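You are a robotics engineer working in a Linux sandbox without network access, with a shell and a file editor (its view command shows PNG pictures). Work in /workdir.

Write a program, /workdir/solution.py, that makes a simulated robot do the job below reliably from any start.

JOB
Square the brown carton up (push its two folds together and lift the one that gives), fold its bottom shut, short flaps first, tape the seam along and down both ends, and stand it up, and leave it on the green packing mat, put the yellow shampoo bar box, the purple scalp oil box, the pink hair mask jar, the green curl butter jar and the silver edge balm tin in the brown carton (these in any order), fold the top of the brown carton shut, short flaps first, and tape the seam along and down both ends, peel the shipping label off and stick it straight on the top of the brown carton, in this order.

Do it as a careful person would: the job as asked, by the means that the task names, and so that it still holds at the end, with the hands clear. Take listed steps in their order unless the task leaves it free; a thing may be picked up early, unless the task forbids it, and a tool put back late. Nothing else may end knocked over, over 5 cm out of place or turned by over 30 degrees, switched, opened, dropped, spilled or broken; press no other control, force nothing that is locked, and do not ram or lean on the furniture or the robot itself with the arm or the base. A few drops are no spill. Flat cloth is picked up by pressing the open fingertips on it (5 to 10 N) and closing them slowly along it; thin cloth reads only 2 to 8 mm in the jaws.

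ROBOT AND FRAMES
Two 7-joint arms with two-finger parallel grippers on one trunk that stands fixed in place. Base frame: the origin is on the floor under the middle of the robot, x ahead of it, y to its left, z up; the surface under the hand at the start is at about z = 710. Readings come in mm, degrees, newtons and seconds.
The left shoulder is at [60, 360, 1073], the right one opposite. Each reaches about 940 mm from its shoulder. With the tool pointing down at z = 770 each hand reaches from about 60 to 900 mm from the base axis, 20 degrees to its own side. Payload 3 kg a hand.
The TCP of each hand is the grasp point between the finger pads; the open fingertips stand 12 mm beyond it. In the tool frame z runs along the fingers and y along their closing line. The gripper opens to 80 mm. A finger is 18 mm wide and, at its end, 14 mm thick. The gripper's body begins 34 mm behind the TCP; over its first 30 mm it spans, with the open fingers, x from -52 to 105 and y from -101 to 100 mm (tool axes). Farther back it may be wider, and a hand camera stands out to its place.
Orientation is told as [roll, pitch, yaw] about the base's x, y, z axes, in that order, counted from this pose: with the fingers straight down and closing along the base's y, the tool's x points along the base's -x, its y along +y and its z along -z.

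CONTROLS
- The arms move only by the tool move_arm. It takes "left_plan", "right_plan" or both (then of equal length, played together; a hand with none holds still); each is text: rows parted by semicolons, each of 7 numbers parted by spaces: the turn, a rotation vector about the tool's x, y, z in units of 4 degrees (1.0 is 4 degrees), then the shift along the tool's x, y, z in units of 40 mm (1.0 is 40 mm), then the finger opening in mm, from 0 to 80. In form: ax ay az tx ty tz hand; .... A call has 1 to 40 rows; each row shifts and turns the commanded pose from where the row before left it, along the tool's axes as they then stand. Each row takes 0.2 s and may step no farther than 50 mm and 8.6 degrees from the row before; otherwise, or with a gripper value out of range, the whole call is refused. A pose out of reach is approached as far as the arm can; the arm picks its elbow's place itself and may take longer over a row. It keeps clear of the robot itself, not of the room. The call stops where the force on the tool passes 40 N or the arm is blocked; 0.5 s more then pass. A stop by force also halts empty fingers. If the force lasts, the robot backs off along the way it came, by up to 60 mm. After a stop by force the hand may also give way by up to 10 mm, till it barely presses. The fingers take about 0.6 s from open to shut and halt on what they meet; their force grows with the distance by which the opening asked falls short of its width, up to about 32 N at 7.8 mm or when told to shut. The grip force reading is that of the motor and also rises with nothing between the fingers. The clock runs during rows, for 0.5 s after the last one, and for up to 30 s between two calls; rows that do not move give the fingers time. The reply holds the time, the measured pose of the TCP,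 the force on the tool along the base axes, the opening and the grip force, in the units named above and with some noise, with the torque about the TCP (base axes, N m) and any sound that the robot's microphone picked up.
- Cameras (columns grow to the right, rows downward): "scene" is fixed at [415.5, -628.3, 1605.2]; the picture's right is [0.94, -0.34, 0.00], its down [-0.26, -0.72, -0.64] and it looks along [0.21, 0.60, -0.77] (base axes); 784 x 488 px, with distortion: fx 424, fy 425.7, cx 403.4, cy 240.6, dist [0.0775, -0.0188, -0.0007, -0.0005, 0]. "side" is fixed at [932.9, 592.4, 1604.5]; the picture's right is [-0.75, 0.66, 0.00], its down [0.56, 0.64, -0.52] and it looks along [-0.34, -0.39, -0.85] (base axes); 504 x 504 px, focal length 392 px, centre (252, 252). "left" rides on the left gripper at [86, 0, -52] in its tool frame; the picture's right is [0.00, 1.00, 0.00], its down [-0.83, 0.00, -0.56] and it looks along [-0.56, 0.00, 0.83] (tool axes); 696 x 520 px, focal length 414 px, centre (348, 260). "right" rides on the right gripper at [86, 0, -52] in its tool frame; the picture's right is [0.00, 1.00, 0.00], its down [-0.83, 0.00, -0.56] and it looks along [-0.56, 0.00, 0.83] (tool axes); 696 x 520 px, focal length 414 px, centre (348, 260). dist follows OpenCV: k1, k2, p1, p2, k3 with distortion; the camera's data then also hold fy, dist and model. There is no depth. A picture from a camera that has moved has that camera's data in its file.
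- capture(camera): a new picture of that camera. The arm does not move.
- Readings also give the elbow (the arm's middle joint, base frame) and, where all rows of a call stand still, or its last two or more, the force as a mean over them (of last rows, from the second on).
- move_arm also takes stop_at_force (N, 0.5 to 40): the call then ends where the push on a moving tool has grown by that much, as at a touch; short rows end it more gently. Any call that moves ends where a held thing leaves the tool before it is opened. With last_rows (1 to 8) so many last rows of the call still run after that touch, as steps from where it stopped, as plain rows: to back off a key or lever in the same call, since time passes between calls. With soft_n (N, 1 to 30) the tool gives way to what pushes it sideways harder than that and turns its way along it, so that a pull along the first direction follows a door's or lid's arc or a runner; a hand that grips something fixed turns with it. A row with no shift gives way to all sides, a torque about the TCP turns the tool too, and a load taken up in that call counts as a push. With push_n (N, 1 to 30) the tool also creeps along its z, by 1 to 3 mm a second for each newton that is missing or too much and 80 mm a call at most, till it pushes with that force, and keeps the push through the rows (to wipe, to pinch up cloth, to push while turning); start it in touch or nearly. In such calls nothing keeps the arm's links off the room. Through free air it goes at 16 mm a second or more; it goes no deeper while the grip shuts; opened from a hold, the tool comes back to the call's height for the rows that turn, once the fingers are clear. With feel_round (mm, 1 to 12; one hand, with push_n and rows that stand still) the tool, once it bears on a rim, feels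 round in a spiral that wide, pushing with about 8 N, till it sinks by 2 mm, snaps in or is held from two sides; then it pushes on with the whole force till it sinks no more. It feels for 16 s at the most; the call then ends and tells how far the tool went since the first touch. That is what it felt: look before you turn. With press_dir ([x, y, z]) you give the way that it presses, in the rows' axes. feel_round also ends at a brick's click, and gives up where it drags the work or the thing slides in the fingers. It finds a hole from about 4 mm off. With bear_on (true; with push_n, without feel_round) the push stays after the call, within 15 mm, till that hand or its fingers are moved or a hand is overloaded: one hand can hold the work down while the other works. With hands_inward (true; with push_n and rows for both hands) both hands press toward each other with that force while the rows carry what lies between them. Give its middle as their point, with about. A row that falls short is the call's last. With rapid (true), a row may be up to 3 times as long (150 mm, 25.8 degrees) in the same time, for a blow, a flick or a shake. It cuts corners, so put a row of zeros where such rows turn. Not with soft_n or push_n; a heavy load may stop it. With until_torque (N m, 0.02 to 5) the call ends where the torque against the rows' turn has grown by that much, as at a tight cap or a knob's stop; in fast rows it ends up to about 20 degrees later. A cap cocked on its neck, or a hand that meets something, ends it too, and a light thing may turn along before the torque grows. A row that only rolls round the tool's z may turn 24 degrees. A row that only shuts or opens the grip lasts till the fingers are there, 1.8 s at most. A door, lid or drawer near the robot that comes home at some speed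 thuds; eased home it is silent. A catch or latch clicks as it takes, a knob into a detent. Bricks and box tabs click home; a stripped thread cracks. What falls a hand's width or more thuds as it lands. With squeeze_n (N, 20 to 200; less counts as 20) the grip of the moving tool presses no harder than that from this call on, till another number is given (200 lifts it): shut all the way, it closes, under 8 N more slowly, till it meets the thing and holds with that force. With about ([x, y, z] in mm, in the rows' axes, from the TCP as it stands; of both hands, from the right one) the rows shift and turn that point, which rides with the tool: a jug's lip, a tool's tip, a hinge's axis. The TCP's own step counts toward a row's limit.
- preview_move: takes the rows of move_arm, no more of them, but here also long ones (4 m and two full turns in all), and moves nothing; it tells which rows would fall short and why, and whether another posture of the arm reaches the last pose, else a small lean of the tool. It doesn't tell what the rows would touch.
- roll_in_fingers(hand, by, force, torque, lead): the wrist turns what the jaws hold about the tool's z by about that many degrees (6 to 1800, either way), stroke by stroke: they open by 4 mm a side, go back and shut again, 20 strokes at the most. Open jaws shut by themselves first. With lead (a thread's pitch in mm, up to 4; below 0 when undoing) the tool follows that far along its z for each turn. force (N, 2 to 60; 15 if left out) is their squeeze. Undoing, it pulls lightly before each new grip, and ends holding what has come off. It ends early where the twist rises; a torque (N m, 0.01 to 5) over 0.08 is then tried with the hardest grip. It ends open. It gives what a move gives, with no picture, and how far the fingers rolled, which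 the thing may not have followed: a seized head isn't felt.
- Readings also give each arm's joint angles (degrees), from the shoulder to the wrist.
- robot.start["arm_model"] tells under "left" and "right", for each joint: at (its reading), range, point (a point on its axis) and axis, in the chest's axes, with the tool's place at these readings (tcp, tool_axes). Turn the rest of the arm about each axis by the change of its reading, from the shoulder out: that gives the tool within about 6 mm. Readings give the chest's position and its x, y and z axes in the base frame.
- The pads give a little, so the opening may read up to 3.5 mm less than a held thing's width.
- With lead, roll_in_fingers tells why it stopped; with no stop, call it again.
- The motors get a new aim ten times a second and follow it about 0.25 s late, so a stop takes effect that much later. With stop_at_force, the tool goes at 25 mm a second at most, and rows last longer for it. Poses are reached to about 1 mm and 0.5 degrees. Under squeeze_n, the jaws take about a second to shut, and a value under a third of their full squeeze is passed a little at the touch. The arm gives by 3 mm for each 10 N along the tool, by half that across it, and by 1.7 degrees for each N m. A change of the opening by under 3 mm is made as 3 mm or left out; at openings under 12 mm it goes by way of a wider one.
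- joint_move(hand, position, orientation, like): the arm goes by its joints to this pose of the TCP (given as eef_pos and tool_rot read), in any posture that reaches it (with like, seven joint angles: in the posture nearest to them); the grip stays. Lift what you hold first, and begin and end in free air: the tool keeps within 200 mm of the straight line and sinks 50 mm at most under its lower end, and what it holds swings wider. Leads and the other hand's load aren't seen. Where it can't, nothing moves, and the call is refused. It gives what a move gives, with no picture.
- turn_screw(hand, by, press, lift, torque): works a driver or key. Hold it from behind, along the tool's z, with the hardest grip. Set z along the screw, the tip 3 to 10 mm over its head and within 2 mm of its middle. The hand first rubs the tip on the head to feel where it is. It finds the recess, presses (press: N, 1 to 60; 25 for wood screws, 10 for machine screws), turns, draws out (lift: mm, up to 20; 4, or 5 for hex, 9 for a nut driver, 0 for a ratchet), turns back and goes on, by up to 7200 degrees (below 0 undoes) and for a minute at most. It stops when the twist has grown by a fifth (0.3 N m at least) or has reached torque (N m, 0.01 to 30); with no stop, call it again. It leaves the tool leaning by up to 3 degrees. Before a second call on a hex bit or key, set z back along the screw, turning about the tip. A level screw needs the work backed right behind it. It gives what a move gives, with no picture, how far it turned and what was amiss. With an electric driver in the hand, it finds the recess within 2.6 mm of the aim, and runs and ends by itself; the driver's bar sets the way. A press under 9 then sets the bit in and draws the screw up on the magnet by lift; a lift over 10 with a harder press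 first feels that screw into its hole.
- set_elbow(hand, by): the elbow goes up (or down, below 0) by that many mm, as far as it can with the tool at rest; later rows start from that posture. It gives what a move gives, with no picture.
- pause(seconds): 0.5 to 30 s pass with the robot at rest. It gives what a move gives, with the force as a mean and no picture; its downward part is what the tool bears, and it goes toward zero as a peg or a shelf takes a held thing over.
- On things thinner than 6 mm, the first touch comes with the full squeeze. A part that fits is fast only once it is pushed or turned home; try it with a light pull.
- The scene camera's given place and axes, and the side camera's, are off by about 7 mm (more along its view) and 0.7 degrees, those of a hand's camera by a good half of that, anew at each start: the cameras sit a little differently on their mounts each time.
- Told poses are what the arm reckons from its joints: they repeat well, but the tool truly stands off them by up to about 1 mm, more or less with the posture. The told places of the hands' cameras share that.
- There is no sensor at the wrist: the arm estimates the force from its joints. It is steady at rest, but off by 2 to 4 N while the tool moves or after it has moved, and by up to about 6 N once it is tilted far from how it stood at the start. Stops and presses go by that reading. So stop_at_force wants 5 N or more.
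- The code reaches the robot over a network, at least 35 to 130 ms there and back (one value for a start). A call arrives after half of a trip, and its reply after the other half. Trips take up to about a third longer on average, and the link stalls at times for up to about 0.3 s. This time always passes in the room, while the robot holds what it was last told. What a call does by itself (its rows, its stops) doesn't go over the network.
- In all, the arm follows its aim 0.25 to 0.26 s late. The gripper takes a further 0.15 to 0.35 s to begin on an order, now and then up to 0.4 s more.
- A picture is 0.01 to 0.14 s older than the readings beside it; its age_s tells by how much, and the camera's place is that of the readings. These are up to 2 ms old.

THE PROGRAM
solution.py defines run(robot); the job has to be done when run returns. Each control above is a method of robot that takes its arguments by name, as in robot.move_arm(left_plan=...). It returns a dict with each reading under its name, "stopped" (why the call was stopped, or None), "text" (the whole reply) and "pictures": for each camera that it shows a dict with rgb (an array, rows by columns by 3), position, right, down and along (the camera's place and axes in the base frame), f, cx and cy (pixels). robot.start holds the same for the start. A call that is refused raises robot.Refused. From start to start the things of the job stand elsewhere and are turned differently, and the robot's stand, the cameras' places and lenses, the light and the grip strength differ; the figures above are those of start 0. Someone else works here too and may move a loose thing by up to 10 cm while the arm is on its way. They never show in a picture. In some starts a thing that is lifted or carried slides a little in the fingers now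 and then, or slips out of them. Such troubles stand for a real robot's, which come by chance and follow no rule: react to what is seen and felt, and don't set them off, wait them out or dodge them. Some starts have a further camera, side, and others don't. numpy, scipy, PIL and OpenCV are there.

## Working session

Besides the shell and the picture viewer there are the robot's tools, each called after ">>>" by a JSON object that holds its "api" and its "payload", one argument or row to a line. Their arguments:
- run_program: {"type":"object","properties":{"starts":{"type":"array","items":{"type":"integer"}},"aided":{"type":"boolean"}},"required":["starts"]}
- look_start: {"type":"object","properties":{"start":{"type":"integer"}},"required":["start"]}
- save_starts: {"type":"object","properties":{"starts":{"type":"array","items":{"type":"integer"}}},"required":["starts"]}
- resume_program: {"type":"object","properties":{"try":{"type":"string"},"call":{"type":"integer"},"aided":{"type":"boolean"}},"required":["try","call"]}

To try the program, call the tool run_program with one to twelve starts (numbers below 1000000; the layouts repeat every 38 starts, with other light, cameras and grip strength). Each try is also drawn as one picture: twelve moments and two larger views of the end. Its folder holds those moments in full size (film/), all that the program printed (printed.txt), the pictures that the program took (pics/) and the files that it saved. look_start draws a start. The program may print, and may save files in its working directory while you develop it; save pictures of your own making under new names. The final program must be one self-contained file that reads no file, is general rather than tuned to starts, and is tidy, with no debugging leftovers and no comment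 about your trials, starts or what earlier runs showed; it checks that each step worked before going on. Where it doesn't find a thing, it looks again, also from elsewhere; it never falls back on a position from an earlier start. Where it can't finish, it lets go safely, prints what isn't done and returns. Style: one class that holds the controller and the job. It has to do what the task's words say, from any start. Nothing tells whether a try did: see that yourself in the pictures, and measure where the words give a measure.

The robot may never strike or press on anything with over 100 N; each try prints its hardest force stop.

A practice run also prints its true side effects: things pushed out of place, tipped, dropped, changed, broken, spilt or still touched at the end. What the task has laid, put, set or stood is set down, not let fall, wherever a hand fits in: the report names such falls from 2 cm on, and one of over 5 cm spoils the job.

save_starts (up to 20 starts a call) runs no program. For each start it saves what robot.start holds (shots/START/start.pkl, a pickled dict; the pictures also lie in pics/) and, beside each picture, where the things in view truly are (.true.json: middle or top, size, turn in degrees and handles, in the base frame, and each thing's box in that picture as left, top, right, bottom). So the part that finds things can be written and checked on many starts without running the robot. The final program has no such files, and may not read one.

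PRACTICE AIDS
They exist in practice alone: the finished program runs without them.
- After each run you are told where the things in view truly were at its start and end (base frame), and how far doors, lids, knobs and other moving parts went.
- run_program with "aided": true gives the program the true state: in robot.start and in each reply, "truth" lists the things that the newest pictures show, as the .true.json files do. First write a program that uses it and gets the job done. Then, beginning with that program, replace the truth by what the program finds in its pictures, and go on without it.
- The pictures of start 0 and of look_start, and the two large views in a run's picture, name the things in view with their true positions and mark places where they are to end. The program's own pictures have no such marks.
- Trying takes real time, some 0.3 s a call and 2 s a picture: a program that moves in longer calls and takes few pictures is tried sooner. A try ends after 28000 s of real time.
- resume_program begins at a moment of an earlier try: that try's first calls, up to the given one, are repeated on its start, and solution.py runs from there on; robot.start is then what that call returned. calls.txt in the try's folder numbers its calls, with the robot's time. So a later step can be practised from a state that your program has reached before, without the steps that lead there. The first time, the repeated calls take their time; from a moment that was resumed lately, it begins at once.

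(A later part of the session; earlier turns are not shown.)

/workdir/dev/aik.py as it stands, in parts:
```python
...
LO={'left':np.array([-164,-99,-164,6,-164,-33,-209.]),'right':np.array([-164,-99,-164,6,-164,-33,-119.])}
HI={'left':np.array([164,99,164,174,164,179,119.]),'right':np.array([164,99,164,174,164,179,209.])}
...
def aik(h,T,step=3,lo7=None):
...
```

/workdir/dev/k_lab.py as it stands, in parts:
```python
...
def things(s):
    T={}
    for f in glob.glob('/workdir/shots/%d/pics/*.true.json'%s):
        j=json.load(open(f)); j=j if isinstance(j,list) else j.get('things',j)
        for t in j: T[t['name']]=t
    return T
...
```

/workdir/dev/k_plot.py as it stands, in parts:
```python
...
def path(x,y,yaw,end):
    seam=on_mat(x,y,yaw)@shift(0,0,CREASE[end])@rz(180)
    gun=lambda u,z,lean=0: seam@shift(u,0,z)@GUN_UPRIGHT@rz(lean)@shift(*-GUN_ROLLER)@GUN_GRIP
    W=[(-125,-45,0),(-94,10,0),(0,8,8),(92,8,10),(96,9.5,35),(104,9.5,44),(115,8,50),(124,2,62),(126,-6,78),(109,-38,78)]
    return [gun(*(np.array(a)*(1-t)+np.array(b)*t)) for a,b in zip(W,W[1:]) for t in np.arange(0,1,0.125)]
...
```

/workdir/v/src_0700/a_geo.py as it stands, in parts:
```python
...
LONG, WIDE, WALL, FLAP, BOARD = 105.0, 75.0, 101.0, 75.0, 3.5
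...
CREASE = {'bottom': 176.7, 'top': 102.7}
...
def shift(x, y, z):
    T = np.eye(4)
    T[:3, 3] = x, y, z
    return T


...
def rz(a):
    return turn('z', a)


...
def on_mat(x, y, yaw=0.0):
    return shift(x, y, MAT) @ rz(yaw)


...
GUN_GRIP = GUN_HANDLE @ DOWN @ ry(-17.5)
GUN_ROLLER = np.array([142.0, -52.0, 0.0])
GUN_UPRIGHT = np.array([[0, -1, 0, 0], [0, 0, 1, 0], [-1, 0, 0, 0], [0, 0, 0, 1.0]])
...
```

```bash
cd /workdir; cat src/b_vision.py
```

```text
# ---------------------------------------------------------------------- pictures


def read_picture(picture, hand=None):
    """A hand camera's picture as brightness and two hues, all logarithmic so that the light only shifts them."""
    rgb = cv2.GaussianBlur(np.asarray(picture['rgb'], np.float32), (0, 0), 1.0)
    red, green, blue = np.moveaxis(np.log(rgb + 4), 2, 0)
    told = shift(*picture['position'])
    told[:3, :3] = Rotation.from_matrix(np.c_[picture['right'], picture['down'], picture['along']]).as_matrix()
    rows, columns = np.indices(red.shape)
    fingers = (rows > picture['cy'] + 112) & (np.abs(columns - picture['cx']) > 108)
    warmth, tint = red - blue, 2 * green - red - blue
    wood = (warmth > 0.1) & (warmth < 1.1) & (np.abs(tint - 0.1) < 0.3) & ~fingers
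    if wood.mean() > 0.1:
        # Colour cast and sheen are taken out by giving the table the same tint all over the picture.
        usual = np.median(tint[wood])
        local = cv2.medianBlur(np.uint8(np.where(wood, tint, usual)[::4, ::4] * 200 + 100), 41)
        tint = tint - (cv2.resize(np.float32(local), tint.shape[::-1]) - 100) / 200 + 0.15
    return SimpleNamespace(hand=hand, told=told, pose=told, f=picture['f'], centre=np.array([picture['cx'], picture['cy']]) - 0.5,
                           free=np.float32(~fingers), light=np.log(rgb.mean(2) + 4), warmth=warmth, tint=tint,
                           greenness=rgb[..., 1] - rgb[..., 0] + 0.01)


def all_of(*margins):
    """Evidence from -1 to 1 that all of these margins are positive."""
    return np.clip(np.minimum.reduce(margins) / 0.08, -1, 1).astype(np.float32)


def colour(view, name):
    warmth, tint = view.warmth, view.tint
    if name == 'green':
        return all_of(tint - warmth * 0.8 + 0.05, tint - 0.25, warmth + 0.35)
    if name == 'yellow':
        return all_of(tint - 0.3, warmth - tint + 0.05)
    if name == 'purple':
        return all_of(-0.1 - tint, 0.3 - warmth)
    if name == 'pink':
        return all_of(-0.1 - tint, warmth + 0.4 * tint + 0.1, 1.05 - warmth)
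    return all_of(-0.25 - tint, warmth - 0.9)


def project(view, points):
    local = apply(inv(view.pose), points)
    return (view.centre + view.f * local[..., :2] / np.maximum(local[..., 2:], 1)).astype(np.float32)


def sample(view, image, points):
    """The image where these points (rows by columns by 3) show; 0 outside it and behind the fingers."""
    pixels = project(view, points)
    inside = cv2.remap(view.free, pixels, None, cv2.INTER_LINEAR) > 0.99
    return cv2.remap(np.float32(image), pixels, None, cv2.INTER_LINEAR) * inside


def plan_view(view, image, middle, half, z, scale=1.0):
    """The image laid out on the level plane at height z: rows along x, columns along y, scale mm apart."""
    corner = np.asarray(middle, float)[:2] - half
    size = np.int32(2 * np.ones(2) * half / scale) + 1
    grid = np.moveaxis(np.indices(size), 0, 2) * scale + corner
    values = sample(view, image, np.dstack([grid, np.full(size, z)]))
    return SimpleNamespace(eye=view.pose[:3, 3], corner=corner, z=z, scale=scale, grid=grid, values=values)


def outline(plan, parts):
    """The cells of a plan view that these convex parts, each given by its corners, hide from the camera."""
    mask = np.zeros(plan.values.shape, np.uint8)
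    for points in parts:
        rays = points - plan.eye
        spots = plan.eye[:2] + rays[:, :2] * (plan.z - plan.eye[2]) / np.minimum(rays[:, 2:], -20)
        hull = cv2.convexHull(np.int32((spots - plan.corner)[:, ::-1] * 16 / plan.scale))
        cv2.fillConvexPoly(mask, hull, 1, shift=4)
    return mask


def cover(plans, parts):
    """The evidence under the outline of these parts, in square mm."""
    return sum(cv2.sumElems(cv2.bitwise_and(p.values, p.values, mask=outline(p, parts)))[0] * p.scale ** 2 for p in plans)


def climb(score, start, strides, halvings=5):
    """Pattern search. Returns the best score and where it was found."""
    at, strides = np.array(start, float), np.array(strides, float)
    best = score(at)
    for _ in range(halvings + 1):
        for _ in range(12):
            before = best
            for stride in np.diag(strides)[strides > 0]:
                for sign in SIDES:
                    value = score(at + sign * stride)
                    if value > best:
                        best, at = value, at + sign * stride
                        break
            if best == before:
                break
        strides = strides / 2
    return best, at


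def cuboid(xs, ys, zs):
    return np.array(list(itertools.product(xs, ys, zs)), float)


def cylinder(x, y, radius, zs):
    return np.array([(x + radius * cosd(a), y + radius * sind(a), z) for a in range(0, 360, 15) for z in zs])


def along_lines(view, lines, offsets, count=20):
    """The brightness along these lines and beside them: lines by offsets (in pixels) by points."""
    ends = project(view, np.asarray(lines, float))
    way = ends[:, 1] - ends[:, 0]
    normal = way[:, ::-1] * [1, -1] / np.maximum(norm(way, axis=1, keepdims=True), 1e-6)
    points = ends[:, None, :1] + np.linspace(0.08, 0.92, count)[:, None] * way[:, None, None]
    points = (points + np.reshape(offsets, (-1, 1, 1)) * normal[:, None, None]).reshape(-1, count, 2).astype(np.float32)
    light = cv2.remap(view.light, points, None, cv2.INTER_LINEAR)
    light[cv2.remap(view.free, points, None, cv2.INTER_LINEAR) < 0.99] = np.nan
    return light.reshape(len(ends), len(offsets), count)


def edge_strength(view, lines):
    """From 0 to 1 for each line: how much of it lies on an edge in the picture."""
    light = along_lines(view, lines, (-2, 0, 2))
    return np.nan_to_num(np.minimum((light.max(1) - light.min(1)) / 0.15, 1)).mean(1)


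# ---------------------------------------------------------------------- the mat, and the cameras' mounts


def find_mat(views):
    """The middle of the mat, from what green shows inside its border and not outside it; None if too little does."""
    plans = [plan_view(v, colour(v, 'green') > 0, (680, 60), np.array([400, 520]), MAT, 4.0) for v in views]
    green = np.max([p.values for p in plans], 0)
    inner, border, outer = (cv2.boxFilter(green, -1, tuple(np.int32(MAT_HALF[::-1] / 4 + grow) * 2 + 1), normalize=False,
                                          borderType=cv2.BORDER_CONSTANT) for grow in (-4, 0, 4))
    score = (border - inner) - 2 * (outer - border) + 0.1 * inner
    best = np.unravel_index(score.argmax(), score.shape)
    return plans[0].grid[best] if border[best] > 400 else None


def mat_edges(view, mat, parts):
    """Where the mat's edges show beside the parts: rows of the ray in the camera's frame, the axis and the side."""
    hidden = plan_view(view, view.free, mat, MAT_HALF + 30, MAT, 2.0)
    covered = cv2.dilate(outline(hidden, parts), np.ones((9, 9)))
    offsets = np.arange(-14, 14.1, 0.5)
    rows = []
    for axis, side in itertools.product((0, 1), SIDES):
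        for along in np.arange(18 - MAT_HALF[1 - axis], MAT_HALF[1 - axis] - 17, 14):
            points = np.tile([*mat, MAT - 0.5], (len(offsets), 1))
            points[:, axis] += side * (MAT_HALF[axis] + offsets)
            points[:, 1 - axis] += along
            green = sample(view, view.greenness, points[None])[0]
            inside, outside = np.median(green[:8]), np.median(green[-8:])
            if not green.all() or inside < 3 or outside > -3 or covered[tuple(np.int32((points[28, :2] - hidden.corner) / 2))]:
                continue
            share = np.clip((green - outside) / (inside - outside) * 1.6 - 0.3, 0, 1)
            if share[:10].min() > 0.6 and share[-10:].max() < 0.4:
                local = apply(inv(view.pose), points[0] + (share.sum() - 0.5) * (points[1] - points[0]))
                rows.append([*local / norm(local), axis, side])
    return np.reshape(rows, (-1, 5))


def mount(values):
    T = shift(*values[:3])
    T[:3, :3] = Rotation.from_rotvec(np.radians(values[3:6])).as_matrix()
    return T


def calibrate(sightings, mat):
    """The middle of the mat and the error of each camera's mount that make all sightings of the mat's edges agree."""
    def misfit(p):
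        mounts = {'left': mount(p[2:8]), 'right': mount(p[8:])}
        gaps = []
        for hand, told, rows in sightings:
            pose = told @ mounts[hand]
            rays, axis = rows[:, :3] @ pose[:3, :3].T, np.int32(rows[:, 3])
            spots = pose[:3, 3] + rays * (MAT - 0.5 - pose[2, 3]) / rays[:, 2:]
            gap = (spots[np.arange(len(axis)), axis] - p[axis] - rows[:, 4] * MAT_HALF[axis]) * rays[:, 2] ** 2
            gaps.append(0.5 * gap / (1 + (gap / 1.5) ** 2) ** 0.25)
        return np.concatenate(gaps + [(p[:2] - mat) / 30, p[2:] / np.tile([3, 3, 4, 0.4, 0.4, 0.4], 2)])

    p = least_squares(misfit, np.r_[mat, np.zeros(12)], max_nfev=20).x
    return p[:2], {'left': mount(p[2:8]), 'right': mount(p[8:])}


# ---------------------------------------------------------------------- the carton


def flap_corners(end, axis, side, angle):
    """Crease, tip, tip, crease of a short (axis 0) or long (axis 1) flap that is folded in by this angle."""
    out, half = (LONG, WIDE) if axis == 0 else (WIDE, LONG)
    crease = CREASE[end] - (4 if axis == 0 else 0)
    corners = np.array([(side * (out + BOARD * cosd(angle) - r * sind(angle)), s * (half - 2), crease + r * cosd(angle) + BOARD * sind(angle))
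                        for r, s in ((0, -1), (FLAP, -1), (FLAP, 1), (0, 1))])
    return corners if axis == 0 else corners[:, [1, 0, 2]]


def carton_parts(shape, skew=0.0, bend=0.0):
    """The carton as convex parts in its own frame."""
    if shape == FLAT:
        return [cuboid(FLAT_HALF[0] * np.array(SIDES), FLAT_HALF[1] * np.array(SIDES), (0, 10))]
    if shape == LYING:
        box = cuboid(FLAT_HALF[0] * np.array(SIDES), (LONG + BOARD) * np.array(SIDES), (0, 2 * (WIDE + BOARD)))
        return [box + np.outer(box[:, 2] - WIDE - BOARD, [0, sind(skew), 0])]
    end, shorts, longs = shape
    parts = [cuboid((LONG + BOARD) * np.array(SIDES), (WIDE + BOARD) * np.array(SIDES), (0, CREASE[end]))]
    parts += [flap_corners(end, axis, side, angle) for axis, angle in enumerate((shorts + bend, longs)) for side in SIDES if angle < 80]
    return [p + np.outer(p[:, 1], [sind(skew), 0, 0]) for p in parts]


def placed(T, parts):
    return [apply(T, p) for p in parts]


def off_mat(views, mat, scale):
    """Plan views of the mat, positive where something hides it."""
    return [plan_view(v, -colour(v, 'green'), mat, MAT_HALF - 3, MAT, scale) for v in views]


def misfit_of(plans, parts):
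    """The share of these parts' outline, with a margin round it, on which the pictures say otherwise."""
    wrong = area = 1.0
    for plan in plans:
        inside = outline(plan, parts)
        near = (cv2.dilate(inside, np.ones((61, 61))) > 0) & (plan.values != 0)
        wrong += ((plan.values > 0) != inside)[near].sum()
        area += near.sum()
    return wrong / area


def fit_carton(views, mat, shape, starts):
    """The misfit, place and skew of the carton whose outline best covers what is hidden of the mat."""
    def parts(p):
        return placed(on_mat(*p[:3]), carton_parts(shape, *p[3:]))

    def score(plans):
        return lambda p: cover(plans, parts(p)) - 3 * p[3] ** 2 - 0.5 * p[4] ** 2

    rough, fine = off_mat(views, mat, 3.0), off_mat(views, mat, 1.0)
    tries = [climb(score(rough), (*T[:2, 3], yaw_of(T), 0, 0), (16, 16, 6, 0, 0), 2) for T in starts]
    _, p = climb(score(fine), max(tries, key=lambda t: t[0])[1], (4, 4, 2, 2 * (shape != FLAT), 6 * (shape == OPEN_WIDE)), 3)
    return misfit_of(fine, parts(p)), on_mat(*p[:3]), p[3]


def flat_marks(views, place):
    """How plainly the two slits, and the outline, of the flat carton show at this place."""
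    x, y = FLAT_HALF
    slits = [[(s * (x - FLAP), LONG - WIDE + d, 11), (s * x, LONG - WIDE + d, 11)] for s in SIDES for d in (-4, -2, 0, 2, 4)]
    corners = [(x, y, 9), (x, -y, 9), (-x, -y, 9), (-x, y, 9)]
    dark, rim = [], []
    for view in views:
        light = along_lines(view, apply(place, slits), (-7, 0, 7))
        dark.append(np.nan_to_num(np.minimum((np.minimum(light[:, 0], light[:, 2]) - light[:, 1]) / 0.25, 1)).mean(1).reshape(2, -1).max(1))
        rim.append(edge_strength(view, apply(place, list(zip(corners, np.roll(corners, 1, 0))))))
    return np.max(dark, 0).mean() + 0.5 * np.max(rim, 0).mean()


def settle_flat(views, mat, place):
    """Tell the flat carton's ends apart. Where it lies right across the mat, its marks also tell how far along it is."""
    plans = off_mat(views, mat, 1.0)

    def merit(y, turned):
        T = place @ shift(0, y, 0) @ rz(turned)
        return flat_marks(views, T) - 8 * misfit_of(plans, placed(T, carton_parts(FLAT))) - abs(y) / 2000 - turned / 1800, T

    return max((merit(y, turned) for y in range(-72, 73, 4) for turned in (0, 180)), key=lambda m: m[0])[1]


def find_flat(views, mat):
    """The marks' score and the place of the flat carton, wherever it lies on or partly on the mat."""
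    rough = off_mat(views, mat, 4.0)
    hidden = np.max([p.values for p in rough], 0) > 0
    middle = rough[0].grid[hidden].mean(0) if hidden.any() else mat
    found = []
    for yaw in range(0, 180, 20):
        _, p = climb(lambda p: cover(rough, placed(on_mat(*p), carton_parts(FLAT))), (*middle, yaw), (32, 32, 8), 3)
        if all(norm(p[:2] - q[:2]) > 10 or abs(wrap(p[2] - q[2], 180)) > 4 for q in found):
            found.append(p)
    fits = [fit_carton(views, mat, FLAT, [on_mat(*p)]) for p in found]
    rated = [(flat_marks(views, T @ rz(a)) - 8 * misfit, T @ rz(a)) for misfit, T, _ in fits for a in (0, 180)]
    return max(rated, key=lambda r: r[0])


def flutes(views, place, skew, end, axis, side, angle):
    """How strongly the ripple of cut board shows where the tip of this flap would be at about this angle."""
    tips = np.array([flap_corners(end, axis, side, angle + more)[1:3] for more in range(-22, 23, 2)])
    tips[..., 0] += tips[..., 1] * sind(skew)
    along = np.arange(int(0.84 * norm(tips[0, 0] - tips[0, 1])))
    ripples = np.exp(2j * np.pi * along[:, None] / (FLUTE_PITCH * np.linspace(0.96, 1.04, 5))) / len(along)
    strength = 0
    for view in views:
        steps = np.nan_to_num(np.diff(along_lines(view, apply(place, tips), np.arange(-3, 4), len(along) + 1)))
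        strength = strength + np.abs(np.clip(steps, -0.1, 0.1) @ ripples).max((1, 2))
    return strength.max()


def tape_shows(view, frame, places):
    """For each of these places along the frame's x: whether the colour there differs from the card on both sides."""
    bands = np.array([np.linspace(-46, -34, 7), np.linspace(-14, 14, 7), np.linspace(34, 46, 7)])
    points = apply(frame, [[(x + dx, y, 0) for dx in (-4, 0, 4) for y in band] for x in places for band in bands])
    hues = np.stack([np.median(sample(view, image, points), 1) for image in (view.warmth, view.tint)], 1).reshape(-1, 3, 2)
    return norm(hues[:, ::2] - hues[:, 1:2], axis=2).min(1) > 0.22


# ---------------------------------------------------------------------- the tape gun, the label and the goods


GUN_RED = [cuboid((-153, -24), (-28, -6), (-15, 15)), cylinder(35, 9, 37, (27,))]
GUN_BULK = np.vstack([GUN_RED[0], cylinder(35, 9, 54, (-29, 29)), cylinder(142, -52, 12, (-29, 29))])


def mean_under(plan, values, points, hole=None):
    """For each cell: the mean of the values under this convex outline, less a hole, with its origin at the cell."""
    reach = int(np.abs(points[:, :2]).max() / plan.scale) + 1
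    kernel = np.zeros((2 * reach + 1,) * 2, np.uint8)
    for corners, fill in ((points, 1), (hole, 0)):
        if corners is not None:
            cv2.fillConvexPoly(kernel, cv2.convexHull(np.int32((corners[:, 1::-1] / plan.scale + reach) * 16)), fill, shift=4)
    return cv2.filter2D(np.float32(values), -1, np.float32(kernel) / kernel.sum(), borderType=cv2.BORDER_CONSTANT)


def disc(radius):
    return cylinder(0, 0, radius, (0,))


def peak(plan, score):
    cell = np.unravel_index(score.argmax(), score.shape)
    return float(score[cell]), plan.grid[cell]


def resting(x, y, yaw, roll=0.0, pitch=0.0):
    """The tape gun with the middle of its roll over this point and its lowest point on the table."""
    T = shift(x, y, 0) @ rz(yaw) @ ry(pitch) @ rx(roll) @ shift(-35, -9, 0)
    return raised(T, TABLE - apply(T, GUN_BULK)[:, 2].min())


def match(plans, parts):
    """Up to 1: how well the outline of these parts agrees with the evidence."""
    return cover(plans, parts) / sum(max(outline(p, parts).sum(), (p.values > 0).sum(), 1) * p.scale ** 2 for p in plans)


def find_gun(views, middle):
    """How well the red handle and hub of the tape gun show, and its place. From two sides, a gun that lies askew is told too."""
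    def score(plans):
        return lambda p: cover(plans, placed(resting(*p), GUN_RED)) - 12 * np.abs(p[3:]).sum()

    reds = [colour(v, 'red') for v in views]
    rough = [plan_view(v, red, middle, 320, 760, 3.0) for v, red in zip(views, reds)]
    _, hub = peak(rough[0], sum(mean_under(p, np.maximum(p.values, 0), disc(36)) for p in rough))
    fine = [plan_view(v, red, hub, 240, 750) for v, red in zip(views, reds)]
    strides = np.array([8, 8, 8, 8, 8]) * (np.arange(5) < (5 if len(views) > 1 else 3))
    tries = [climb(score(rough), (*hub, yaw, 0, 0), 2 * strides, 2) for yaw in range(0, 360, 30)]
    _, p = climb(score(fine), max(tries, key=lambda t: t[0])[1], strides / 2, 4)
    return match(fine, placed(resting(*p), GUN_RED)), resting(*p)


def rectangle(xs, ys):
    return cuboid(xs, ys, (0,))[[0, 1, 3, 2]]


def sides_of(corners):
    return np.stack([corners, np.roll(corners, 1, 0)], 1)


def fit_label(view, place):
    """How much brighter the label is than what lies around it, edge by edge, and the place where that is most."""
    def steps(p):
        edges = apply(shift(*p[:2], place[2, 3]) @ rz(p[2]), sides_of(rectangle((-57, 57), (-38, 38))))
        light = along_lines(view, edges, (-2, -1, 1, 2))
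        return np.nan_to_num(np.clip(light[:, 2:].mean(1) - light[:, :2].mean(1), -0.8, 0.8)).mean(1)

    _, p = climb(lambda p: steps(p).sum(), (*place[:2, 3], yaw_of(place)), (4, 4, 4), 5)
    return steps(p), shift(*p[:2], place[2, 3]) @ rz(p[2])


def find_label(view, middle):
    """How plainly a bright label shows on the dark feeder (about 1 at best), and its place."""
    plan = plan_view(view, view.light - np.median(view.light), middle, 320, FEEDER_TOP, 3.0)
    margins = [rectangle((-20, 80), (43, 55)), rectangle((-20, 80), (-55, -43)), rectangle((62, 80), (-55, 55))]
    found = []
    for yaw in range(-180, 180, 6):
        label, *around = (mean_under(plan, plan.values, apply(rz(yaw), r)) for r in [rectangle((-54, 54), (-35, 35))] + margins)
        found.append((*peak(plan, label - np.max(around, 0)), yaw))
    contrast, spot, yaw = max(found, key=lambda f: f[0])
    return contrast / 1.2, fit_label(view, shift(*spot, FEEDER_TOP) @ rz(yaw))[1]


def find_box(view, name, middle, half, floor):
    """How well the best outline of this box matches its colour (up to 1), the middle of its top, and its size as it lies."""
    evidence = cv2.morphologyEx(colour(view, name.split()[0]), cv2.MORPH_CLOSE, np.ones((7, 7)))
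    rough = plan_view(view, evidence, middle, half, floor + 25, 3.0)
    _, spot = peak(rough, mean_under(rough, np.maximum(rough.values, 0), disc(26)))
    plan = plan_view(view, evidence, spot, 90, floor + 25)
    fits = []
    for size in {s for s in itertools.permutations(GOODS[name]) if s[0] >= s[1]}:
        def parts(p):
            return placed(shift(*p[:2], floor) @ rz(p[2]), [cuboid(*np.outer(size[:2], (-0.5, 0.5)), (0, size[2]))])

        tries = [climb(lambda p: cover([plan], parts(p)), (*spot, yaw), (8, 8, 16), 5) for yaw in (0, 60, 120)]
        _, p = max(tries, key=lambda t: t[0])
        fits.append((match([plan], parts(p)) - 0.06 * (size != GOODS[name]), shift(*p[:2], floor + size[2]) @ rz(p[2]), size))
    return max(fits, key=lambda f: f[0])


def find_lid(view, name, middle, half, floor):
    """How plainly the lid of this jar or tin shows (up to 1), the middle of its top, and its size."""
    size = GOODS[name]
    plan = plan_view(view, view.free, middle, half, floor + size[2])
    points = np.dstack([plan.grid, np.full(plan.values.shape, plan.z)])
    light, warmth, tint = (sample(view, image, points) for image in (view.light, view.warmth, view.tint))
    seen = cv2.erode(plan.values, np.ones((5, 5))) > 0.99
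    slopes = [(cv2.Sobel(c, -1, 0, 1) + 1j * cv2.Sobel(c, -1, 1, 0)) / 8 * seen for c in (light, warmth, tint)]
    edges = sum(s ** 2 for s in slopes) / (sum(np.abs(s) ** 2 for s in slopes) + 0.02 ** 2)
    around = np.arange(-30, 31)[:, None] + 1j * np.arange(-30, 31)

    def circle(radius):
        kernel = np.maximum(1 - np.abs(np.abs(around) - radius) / 1.5, 0) * np.exp(2j * np.angle(around))
        kernel /= np.abs(kernel).sum()
        return sum(cv2.filter2D(np.float32(part(edges)), -1, np.float32(part(kernel))) for part in (np.real, np.imag))

    rims = {n: mean_under(plan, sample(view, colour(view, n) > 0, points), disc(24), disc(19)) for n in ('pink', 'green')}
    rim = rims.get(name.split()[0], 1 - sum(rims.values()))
    print_on_it = np.minimum(mean_under(plan, np.abs(slopes[0]), disc(11)) / 0.025, 1)
    score, spot = peak(plan, (circle(17) + circle(size[0] / 2 - 0.5)) / 2 * np.clip(1.5 * rim - 0.2, 0, 1) * print_on_it)
    return score, shift(*spot, plan.z), size


def find_good(view, name, middle, half=280, floor=TABLE):
    return (find_box if 'box' in name else find_lid)(view, name, middle, half, floor)
```

```bash
cd /workdir; cat src/z_dev.py; cat dev/res.py; cat dev/k_tape.py; cat dev/k_lab.py; cat dev/sum.sh; cat dev/tp.py
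```

```text
import pickle, sys, traceback
NAMES = {'silver tin': 'silver edge balm tin', 'yellow box': 'yellow shampoo bar box', 'pink jar': 'pink hair mask jar', 'purple box': 'purple scalp oil box', 'green jar': 'green curl butter jar'}
def r1(v, n=0): return str(np.round(np.asarray(v, float), n).tolist() if n else np.round(np.asarray(v, float)).astype(int).tolist()).replace(' ', '')
class Aided(Packer):
    """logs only; truth (if any) is never used for control"""
    count = 0
    def __init__(s, robot):
        super().__init__(robot); s.logf = open('log.txt', 'w'); s.known = {}; s.fresh = {}; s.calls = 0; s.learn()
    def log(s, *a): print(*a, file=s.logf, flush=True)
    def learn(s, reply=None):
        s.fresh = {t['name']: t for t in (reply or s.now).get('truth') or []}
        for n, t in s.fresh.items():
            if n in s.known and 'carton' not in n and 'gun' not in n and 'centre' in t and t['centre'][2] < 750 and s.known[n]['centre'][2] < 750 and norm(np.subtract(t['centre'], s.known[n]['centre'])) > 5:
                s.log('MOVED', n, r1(s.known[n]['centre']), r1(t['centre']), t.get('tilt'))
        s.known.update(s.fresh)
    def state(s):
        d = s.fresh; c = d.get('brown carton'); g = d.get('red tape gun')
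        o = ['C%s y%.0f t%.0f' % (r1(c['centre']), c['yaw'], c['tilt'])] if c else []
        o += sorted(''.join(w[0] for w in n.split()[2:]) + '=%.0f' % t['now'] for n, t in d.items() if 'now' in t and abs(t['now']) > 1.5 and n[13:] not in ('back wall',))
        if g and g['centre'][2] > 741: o.append('G%s t%.0f' % (r1(g['centre']), g['tilt']))
        g = d.get('shipping label')
        if g and abs(g['centre'][2] - 785) > 1: o.append('LAB%s y%.0f t%.0f' % (r1(g['centre']), g['yaw'], g['tilt']))
        return ' '.join(o)
    def where(s):
        f = sys._getframe(2)
        while f.f_code.co_name in ('move', 'go', 'pair', 'roll', '<lambda>', 'wait', 'note', 'lift', 'travel', '<listcomp>', 'look_from', 'look_down', 'picture'): f = f.f_back
        return '%s:%d' % (f.f_code.co_name, f.f_lineno)
    def note(s, reply):
        super().note(reply); s.learn(); s.calls += 1
        extra = [l for l in reply['text'].split('\n') if not l.startswith(('left_', 'right_', 'time', 'chest', 'left joints', 'right joints', 'stops so', 'pict', 'truth'))]
        s.log('%4.0f #%d %-18s' % (reply['time_s'], s.calls, s.where()), ' | '.join('%s F%s M%s o%.1f' % (r1(reply[h + '_eef_pos']), r1(s.force(h)), r1(s.moment(h)[1], 2), s.opening(h)) for h in HANDS), s.state(), ' '.join(extra)[:200])
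        if reply['stopped'] and 'as much as was asked' not in reply['text'] or 'short' in reply['text']:
            s.log('      q', r1(reply['left_joint angles']), r1(reply['right_joint angles']))
    def shot(s, cam, tag):
        r = s.robot.capture(camera=cam); s.learn(r); p = r['pictures'][cam]; s.calls += 1
        s.count += 1; name = '%03d_%s_%s' % (s.count, tag.replace('_', '-').replace(' ', '-'), cam)
        cv2.imwrite(name + '.png', np.asarray(p['rgb'])[:, :, ::-1])
        pickle.dump({'pic': {k: p[k] for k in p if k != 'rgb'}, 'truth': r.get('truth'), 'tool': {h: s.tool(h) for h in HANDS}, 'guess': s.carton, 'shape': s.shape, 'mat': s.mat, 'mounts': s.mounts,
                     'state': {k: v for k, v in vars(s).items() if k in ('mat', 'mounts', 'carton', 'shape', 'skew', 'gun', 'gun_home', 'label', 'goods', 'sizes', 'packed', 'vacated')}, 'call': s.calls}, open(name + '.pkl', 'wb'))
        return p
    def picture(s, hand):
        view = read_picture(s.shot(hand, s.where().split(':')[0]), hand); view.pose = view.told @ s.mounts[hand]
        return view
    def see_carton(s, *shapes):
        old = s.carton; r = super().see_carton(*shapes)
        s.log('LOOK %d' % s.count, s.shape, r1(s.carton[:2, 3]), '%.1f' % yaw_of(s.carton), 'skew %.0f' % s.skew, 'off', r1((s.carton - old)[:2, 3]), '%.0f' % wrap(yaw_of(s.carton) - yaw_of(old), 180), s.state())
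        return r
    def seek(s, hand, name, *a):
        n0 = s.count; r = super().seek(hand, name, *a); t = s.known.get({'tape gun': 'red tape gun', 'label': 'shipping label'}.get(name) or NAMES[name])
        s.log('SEEK %d' % s.count, name, s.count - n0, r1(r[0][:3, 3]), '%.0f' % yaw_of(r[0]), 'tilt %.0f' % np.degrees(np.arccos(min(r[0][2, 2], 1))), r[1:], 'err %s' % r1(r[0][:2, 3] - t['centre'][:2], 1) if t else '')
        return r
    def until(s, done, action, tries=3):
        def act():
            try: action()
            except RuntimeError as e:
                at = [(f.name, f.lineno) for f in traceback.extract_tb(e.__traceback__)[1:] if f.name not in ('<lambda>', 'go', 'pair', 'until', 'act')][:3]
                s.log('TROUBLE', e, at); print('%.0f' % s.now['time_s'], str(e)[:110].replace('a hand did not get where it was sent', ''), at[-1]); raise
        def check():
            ok = done()
            if not ok and done.__name__ not in ('<lambda>',) or not ok and action.__name__ not in ('erect', '<lambda>', 'grab'): s.log('UNDONE', action.__name__); print('%.0f' % s.now['time_s'], 'undone', action.__name__)
            return ok
        super().until(check, act, tries)
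    def survey(s):
        super().survey(); t = s.known.get('green packing mat')
        s.log('MAT', r1(s.mat, 1), t and t['top'])
def run(robot):
    b = Aided(robot); b.run()
    b.log('END', r1(b.mat, 1), [r1(M[:3, 3], 1) for M in b.mounts.values()])
    b.shot('scene', 'end')

def restore(b, pkl):
    d = pickle.load(open(pkl, 'rb')); vars(b).update(d['state']); b.calls = d['call']; b.mat_views = [None] * 16; b.count = 100
    b.wait(0.5); b.aim = {h: b.tool(h) for h in HANDS}
    return b
import sys; sys.path.insert(0,'/workdir/dev')
exec(open('/workdir/src/a_geo.py').read())
import aik
def paths(x,y,yaw,end):
    seam=on_mat(x,y,yaw)@shift(0,0,CREASE[end])@rz(180)
    gun=lambda u,z,lean=0: seam@shift(u,0,z)@GUN_UPRIGHT@rz(lean)@shift(*-GUN_ROLLER)@GUN_GRIP
    return [gun(-135,-40),gun(-125,-45),gun(-122,18)],[gun(115,8,50),gun(124,2,62),gun(126,-6,78),gun(114,-6,78),gun(109,-38,78),gun(113,-40,48)]
def mg(T):
    Q,m=aik.aik('right',T,2); k=(np.abs(Q[:,0])<100)&(np.abs(Q[:,2])<110)
    if not k.any(): return -1,0
    i=m[k].argmax(); q=Q[k][i]; lo=aik.LO['right'].copy(); lo[3]=27
    return m[k][i],np.minimum(q-lo,aik.HI['right']-q).argmin()+1
for x in (600,640,672,690):
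  for y in (-100,-75,-60,-45,-25,25,75):
    o=''
    for yaw in (6,0,-4,-8):
        r=[[min(mg(T) for T in p) for p in paths(x,y,yaw,e)] for e in ('bottom','top')]
        o+=' | far %2d(q%d) near %2d(q%d)'%(*min(r[0][0],r[1][0]),*min(r[0][1],r[1][1]))
    print(x,'%4d'%y,o)
import sys,json,glob; sys.path.insert(0,'/workdir/dev')
exec(open('/workdir/src/a_geo.py').read())
import aik
def things(s):
    T={}
    for f in glob.glob('/workdir/shots/%d/pics/*.true.json'%s):
        j=json.load(open(f)); j=j if isinstance(j,list) else j.get('things',j)
        for t in j: T[t['name']]=t
    return T
def mg(T,nat=True):
    Q,m=aik.aik('right',T,2); k=(np.abs(Q[:,0])<60)&(np.abs(Q[:,2])<(30 if nat else 110))&(np.abs(Q[:,4])<120)
    if not k.any(): return -1,0
    i=m[k].argmax(); q=Q[k][i]; lo=aik.LO['right'].copy(); lo[3]=27
    return m[k][i],np.minimum(q-lo,aik.HI['right']-q).argmin()+1
if __name__=='__main__':
  for s in range(38):
    T=things(s); l=T.get('shipping label'); m=T['green packing mat']['top']; g=T.get('red tape gun')
    if not l: print(s,'no label'); continue
    feed=shift(*l['centre'])@rz(l['yaw']+90)
    o=''
    for steep in (55,60,63,66,70):
        tip=lambda x,z,op=0: feed@shift(x,0,z)@ry(steep-90)@shift(op/2,0,12)@edgewise(-1)
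        o+=' %3d(q%d)'%min(mg(p) for p in (tip(-68,100,40),tip(-68,-16,40),tip(-35,23,0),tip(0,170)))
    print(s,m[:2],'gun',g and g['centre'][:2],g and g['yaw'],'lab',l['centre'][:2],l['yaw']+90,'d%d'%norm(np.array(l['centre'][:2])-[60,-360]),o)
#!/bin/bash
# dev/sum.sh RUNNO : troubles and end state of each start
for d in /workdir/runs/$1_*; do echo "== ${d##*/} $(tail -1 $d/printed.txt | cut -c1-90)"; grep "TROUBLE\|UNDONE" $d/log.txt | sed 's/a hand did not get where it was sent//; s/ (the readings.*measured one//; s/; the commanded pose is now the measured one//; s/the force on the tool//' | cut -c1-170; done
import sys,glob,re
for d in sorted(glob.glob('/workdir/runs/%s_*'%sys.argv[1])):
    L=open(d+'/log.txt').read().split('\n')
    idx=[i for i,l in enumerate(L) if re.search(r'#\d+ tape_seam',l)]
    groups=[]
    for i in idx:
        if not groups or any(L[j].startswith('LOOK') for j in range(groups[-1][-1],i)): groups.append([i])
        else: groups[-1].append(i)
    for g in groups:
        a,b=g[0],g[-1]
        pre=[l for l in L[:a] if l.startswith('LOOK')][-1]; post=[l for l in L[b:] if l.startswith('LOOK')][:1]
        und=any('UNDONE tape_seam' in l for l in L[b:b+32])
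        snd=''
        fs=[]
        for l in L[a:b+1]:
            m=re.search(r'#\d+ (\w+):(\d+).*\| (\[.*?\]) F\[(.*?)\] M(\S+) o(\S+)',l)
            if not m: continue
            h=l.split('heard:')[1] if 'heard:' in l else ''
            s=h.count('rip')*'r'+h.count('snap')*'S'
            if m.group(1)=='tape_seam' : snd+=(s or '-')+' '; fs.append(m.group(4).split(',')[2])
            else: snd+=s
        f=lambda l: re.search(r"\('(\w)\w+.*?\) (\[.*?\] \S+ skew \S+) off (\S+ \S+)",l).groups()
        print(d[-3:], 'BAD' if und else 'ok ', f(pre)[0], f(pre)[1], '->', f(post[0])[2] if post else '', '|', snd, '|', ' '.join(fs[2:9]))
```

```bash
cd /workdir; cat > dev/k_tape2.py <<'EOF'
import sys; sys.path.insert(0,'/workdir/dev')
from k_lab import *
def paths(x,y,yaw,end,slew):
    seam=on_mat(x,y,yaw)@shift(0,0,CREASE[end])@rz(180)
    gun=lambda u,z,lean=0: seam@shift(u,0,z)@rz(slew*np.clip(u/LONG,-1,1))@GUN_UPRIGHT@rz(lean)@shift(*-GUN_ROLLER)@GUN_GRIP
    return [gun(-133,-40),gun(-125,-45),gun(-122,18)],[gun(115,8,50),gun(124,2,62),gun(126,-6,78),gun(114,-6,78),gun(109,-38,78),gun(113,-40,48)]
def mgt(T):
    Q,m=aik.aik('right',T,2); k=(np.abs(Q[:,0])<100)&(np.abs(Q[:,2])<110)
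    if not k.any(): return -1,0
    i=m[k].argmax(); q=Q[k][i]; lo=aik.LO['right'].copy(); lo[3]=27
    return m[k][i],np.minimum(q-lo,aik.HI['right']-q).argmin()+1
if __name__=='__main__':
    mats={}
    for s in range(38):
        m=things(s)['green packing mat']['top']; mats.setdefault((round(m[0]),round(m[1])),[]).append(s)
    for m in sorted(mats):
        x,y=m; x,y=min(x+10,max(x-33,640),672),max(y-80,min(y-20,-60)); yaw=-np.clip(0.18*(x-640)+0.035*y,0,8.5)
        o=''
        for slew in (0,np.clip(0.04*y,0,3),3):
          for e in ('bottom','top'):
            dx,dy,da=(0,0,0) if e=='bottom' else (-12,9,4)
            r=[min(mgt(T) for T in p) for p in paths(x+dx,y+dy,yaw+da,e,slew)]
            o+=' %s far %2d(q%d) near %2d(q%d)'%(e[0],*r[0],*r[1])
          o+=' |'
        print(m,mats[m],x,y,'%.1f'%yaw,'\n    ',o)
EOF
python dev/k_tape2.py
```

```text
(610, -45) [4, 21, 30] 620 -65 -0.0 
      b far 48(q4) near 14(q4) t far 45(q4) near 14(q4) | b far 48(q4) near 14(q4) t far 45(q4) near 14(q4) | b far 51(q4) near 14(q4) t far 48(q4) near 13(q4) |
(610, 5) [6, 10, 12, 17, 19, 22, 24, 25, 32, 35] 620 -60 -0.0 
      b far 47(q4) near 14(q4) t far 44(q4) near 14(q4) | b far 47(q4) near 14(q4) t far 44(q4) near 14(q4) | b far 50(q7) near 14(q2) t far 47(q4) near 13(q4) |
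(610, 55) [15, 33, 34] 620 -25 -0.0 
      b far 45(q4) near 17(q5) t far 42(q4) near 18(q4) | b far 45(q4) near 17(q5) t far 42(q4) near 18(q4) | b far 48(q4) near 17(q4) t far 45(q4) near 17(q4) |
(610, 105) [2, 3, 13, 36] 620 25 -0.0 
      b far 41(q4) near 18(q4) t far 36(q2) near 22(q4) | b far 42(q4) near 19(q4) t far 38(q4) near 22(q4) | b far 44(q4) near 20(q4) t far 40(q4) near 22(q4) |
(610, 155) [8] 620 75 -0.0 
      b far 35(q4) near 13(q5) t far 29(q4) near 23(q5) | b far 38(q4) near 19(q5) t far 33(q4) near 26(q4) | b far 38(q4) near 19(q5) t far 33(q4) near 26(q4) |
(660, 5) [29, 37] 640 -60 -0.0 
      b far 41(q4) near 16(q4) t far 37(q4) near 16(q4) | b far 41(q4) near 16(q4) t far 37(q4) near 16(q4) | b far 44(q4) near 16(q4) t far 41(q2) near 15(q4) |
(660, 55) [0, 5, 14, 16, 18, 28, 31] 640 -25 -0.0 
      b far 38(q4) near 19(q4) t far 34(q4) near 19(q4) | b far 38(q4) near 19(q4) t far 34(q4) near 19(q4) | b far 42(q4) near 19(q2) t far 38(q4) near 19(q4) |
(660, 105) [9, 26] 640 25 -0.9 
      b far 35(q4) near 20(q5) t far 29(q4) near 24(q4) | b far 36(q4) near 20(q5) t far 31(q4) near 24(q4) | b far 38(q2) near 22(q4) t far 34(q4) near 24(q4) |
(660, 155) [23, 27] 640 75 -2.6 
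      b far 30(q4) near 10(q5) t far 24(q4) near 20(q5) | b far 34(q2) near 16(q5) t far 29(q4) near 26(q5) | b far 34(q2) near 16(q5) t far 29(q4) near 26(q5) |
(710, 105) [7, 20] 672 25 -6.6 
      b far 30(q4) near 12(q5) t far 24(q4) near 22(q5) | b far 32(q4) near 13(q5) t far 26(q4) near 24(q5) | b far 34(q4) near 17(q5) t far 29(q4) near 27(q5) |
(710, 155) [11] 672 75 -8.4 
      b far 26(q4) near  3(q5) t far 18(q4) near 12(q5) | b far 30(q4) near  8(q5) t far 24(q4) near 18(q5) | b far 30(q4) near  8(q5) t far 24(q4) near 18(q5) |
(760, 155) [1] 672 75 -8.4 
      b far 26(q4) near  3(q5) t far 18(q4) near 12(q5) | b far 30(q4) near  8(q5) t far 24(q4) near 18(q5) | b far 30(q4) near  8(q5) t far 24(q4) near 18(q5) |
```

```bash
cd /workdir; cat > dev/k_tape3.py <<'EOF'
import sys; sys.path.insert(0,'/workdir/dev')
from k_tape2 import *
for m in [(610,155),(660,105),(660,155),(710,105),(710,155),(760,155)]:
    x,y=m; x,y=min(x+10,max(x-50,640),672),max(y-80,min(y-20,-60)); yaw=-np.clip(0.12*(x-640)+0.02*y,0,6)
    print(m,x,y,'%.1f'%yaw)
    for e in ('bottom','top'):
        o=''
        for da0 in (-4,0,4):
            dx,dy,da=(0,0,0) if e=='bottom' else (-12,9,4)
            r=[min(mgt(T) for T in p) for p in paths(x+dx,y+dy,yaw+da+da0,e,np.clip(0.05*y,0,3))]
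            o+=' %s far %2d(q%d) near %2d(q%d) |'%(e[0],*r[0],*r[1])
        print('   ',o)
EOF
python dev/k_tape3.py; python dev/tp.py 078
```

```text
(610, 155) 620 75 -0.0
     b far 43(q2) near 11(q5) | b far 38(q4) near 19(q5) | b far 32(q4) near 24(q5) |
     t far 39(q4) near 20(q5) | t far 33(q4) near 26(q4) | t far 26(q4) near 25(q4) |
(660, 105) 640 25 -0.5
     b far 41(q4) near 15(q5) | b far 35(q2) near 21(q4) | b far 28(q4) near 23(q2) |
     t far 37(q2) near 24(q5) | t far 31(q4) near 24(q4) | t far 23(q4) near 23(q4) |
(660, 155) 640 75 -1.5
     b far 39(q4) near 10(q5) | b far 32(q4) near 18(q5) | b far 24(q2) near 25(q5) |
     t far 33(q4) near 20(q5) | t far 27(q4) near 28(q5) | t far 17(q4) near 28(q4) |
(710, 105) 660 25 -2.9
     b far 37(q4) near 12(q5) | b far 31(q4) near 21(q5) | b far 22(q4) near 24(q5) |
     t far 32(q4) near 22(q5) | t far 25(q4) near 26(q4) | t far 14(q2) near 25(q2) |
(710, 155) 660 75 -3.9
     b far 34(q4) near  8(q5) | b far 27(q4) near 15(q5) | b far 16(q4) near 24(q5) |
     t far 29(q4) near 17(q5) | t far 20(q4) near 26(q5) | t far -1(q0) near 30(q4) |
(760, 155) 672 75 -5.3
     b far 31(q4) near  6(q5) | b far 24(q4) near 14(q5) | b far  8(q4) near 22(q5) |
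     t far 26(q4) near 16(q5) | t far 15(q4) near 24(q5) | t far -1(q0) near 32(q4) |
114 ok  b [637,-24] -2.3 skew 4 -> [0,-4] 2 | - - rrr- r rrr - rrrr - - rr - - S - -  | -7 0 7 8 -2 0 -7
114 BAD t [638,-23] 2.5 skew -2 -> [0,9] -4 | - - rrr- r rrr r rr - - - - - S - -  | -7 5 6 6 1 1 -7
114 ok  t [638,-14] -2.0 skew -3 -> [2,-1] 0 | - - rrr- r rrrr - rrr - - rr - S - -  | -5 3 8 9 0 1 -6
115 BAD b [670,75] -9.9 skew 1 -> [-2,0] -2 | - - rrr- r rrr - rrr - r - S  | -6 2 8 7 0 1 -4
115 BAD b [668,75] -11.4 skew 0 -> [-2,1] 1 | - - rrr- r - rrr - rrr - r - S  | -5 9 5 9 8 0 1
118 ok  b [624,-65] -1.0 skew 0 -> [3,-2] 1 | - - rrr- r rrr - rrr - r rr - - - S - -  | -4 3 7 8 0 0 -3
118 ok  t [612,-56] 5.2 skew -2 -> [2,0] -1 | - - rrr- r rrr - rrrr - - rrrS - - - S - -  | -7 0 11 12 0 2 -3
120 ok  b [623,-60] -1.0 skew 2 -> [1,-4] 2 | - - rrr- r rrr - rrr - r rr - - - - - S  | -5 4 8 10 3 3 -3
120 BAD t [609,-52] 7.2 skew -1 -> [-2,6] -5 | - - rrr- r rrr - rrr - - - - S - -  | -6 1 8 10 2 0 -4
120 ok  t [607,-46] 2.2 skew -3 -> [2,0] 0 | - - rrr- r - rrr - rrr - - rrrS - - - - - S  | -5 8 5 8 8 2 3
121 ok  b [672,21] -6.6 skew 2 -> [1,7] -0 | - - rrr- r rrr - rrrr - - rr - - - - - S  | -5 4 8 8 2 3 -6
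121 ok  t [658,35] -1.6 skew -3 -> [1,4] -1 | - - rrr- r rrr - rrr - - rr rS - S  | -4 7 14 14 4 5 -5
122 ok  b [622,78] -2.5 skew 0 -> [0,-6] 3 | - - rrr- r rrr - rr r r r S - -  | -2 6 10 10 4 4 -2
122 BAD t [609,84] 5.2 skew -2 -> [0,2] -2 | - - rrr- r - rrr - rrr - - - S  | -1 12 8 14 15 8 7
122 BAD t [609,86] 3.7 skew -2 -> [0,0] 0 | - - rrr- r rrr - rrrr - - - S  | 0 12 16 19 7 7 8
122 BAD t [609,86] 3.7 skew -2 -> [0,0] 0 | - - rrr- r - rrr - rrr - - - S  | 0 13 10 11 13 5 6
124 ok  b [621,-62] -1.8 skew 1 -> [2,0] 3 | - - rrr- r rrr - rrrr r - rr - - S - -  | -4 3 11 9 1 3 -6
124 BAD t [609,-60] 6.0 skew -2 -> [7,10] -3 | - - rrr- - r rrr - rrrr - - - - - S - -  | -7 -2 2 11 12 2 4
124 ok  t [616,-50] 3.0 skew -2 -> [4,0] 0 | - - rrr- - r rrr - rrrr - r r rS - S  | -6 -5 2 7 8 0 3
125 BAD b [669,72] -10.3 skew 1 -> [-2,-2] 4 | - - rrr- r - - rrr - rrrrr - - - S  | -3 17 10 8 11 11 4
125 ok  b [667,70] -6.6 skew 1 -> [1,-2] 0 | - - rrr- r - rrr - rrrr - - rr - - - - - S  | -2 14 10 12 12 5 7
125 ok  t [670,76] -5.3 skew -2 -> [1,4] -1 | - - rrr- r rrrr - rrr - - rrrS - - - - - S  | -1 7 12 13 5 7 -1
127 BAD b [623,36] -1.0 skew 2 -> [2,-8] 3 | - - rrr- r rrr - r rS - - - - S - -  | -4 2 8 8 2 3 -3
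127 ok  b [625,28] 2.2 skew 4 -> [4,-1] -0 | - - rrr- r r - rrS - r rr - - - S - -  | -3 4 10 11 5 6 -2
127 ok  t [620,43] 5.2 skew -2 -> [2,0] -0 | - - rrr- r - rrr r rrrr - - rrrS - - S - -  | -1 5 7 13 14 3 5
128 ok  b [637,-22] -1.0 skew 2 -> [4,-4] 1 | - - rrr- r rrr - rrrr - - rr - - S - -  | -6 5 7 9 1 2 -5
128 ok  t [638,-21] 4.7 skew -2 -> [2,2] -1 | - - rrr- r rrrr - rrr - - rr rS - S  | -5 3 10 11 2 3 -5
129 ok  b [620,-24] 1.0 skew 4 -> [4,-8] 1 | - - rrr- r - rrr - rrrr - - rr - - S - -  | -10 5 1 3 4 -4 -3
129 ok  t [609,-18] 5.5 skew -2 -> [4,5] -3 | - - rrr- r rrr - rrr - - rr rrSS - S  | -8 3 8 8 0 1 -7
130 ok  b [638,-23] -1.8 skew 1 -> [1,-5] 2 | - - rrr- r rrr - rrrr - - rr - S - -  | -6 3 7 9 2 2 -3
130 ok  t [642,-24] 5.2 skew -2 -> [3,1] 0 | - - rrr- r rrr - rrrr - - rr rrSS - S  | -7 4 7 7 2 2 -3
```

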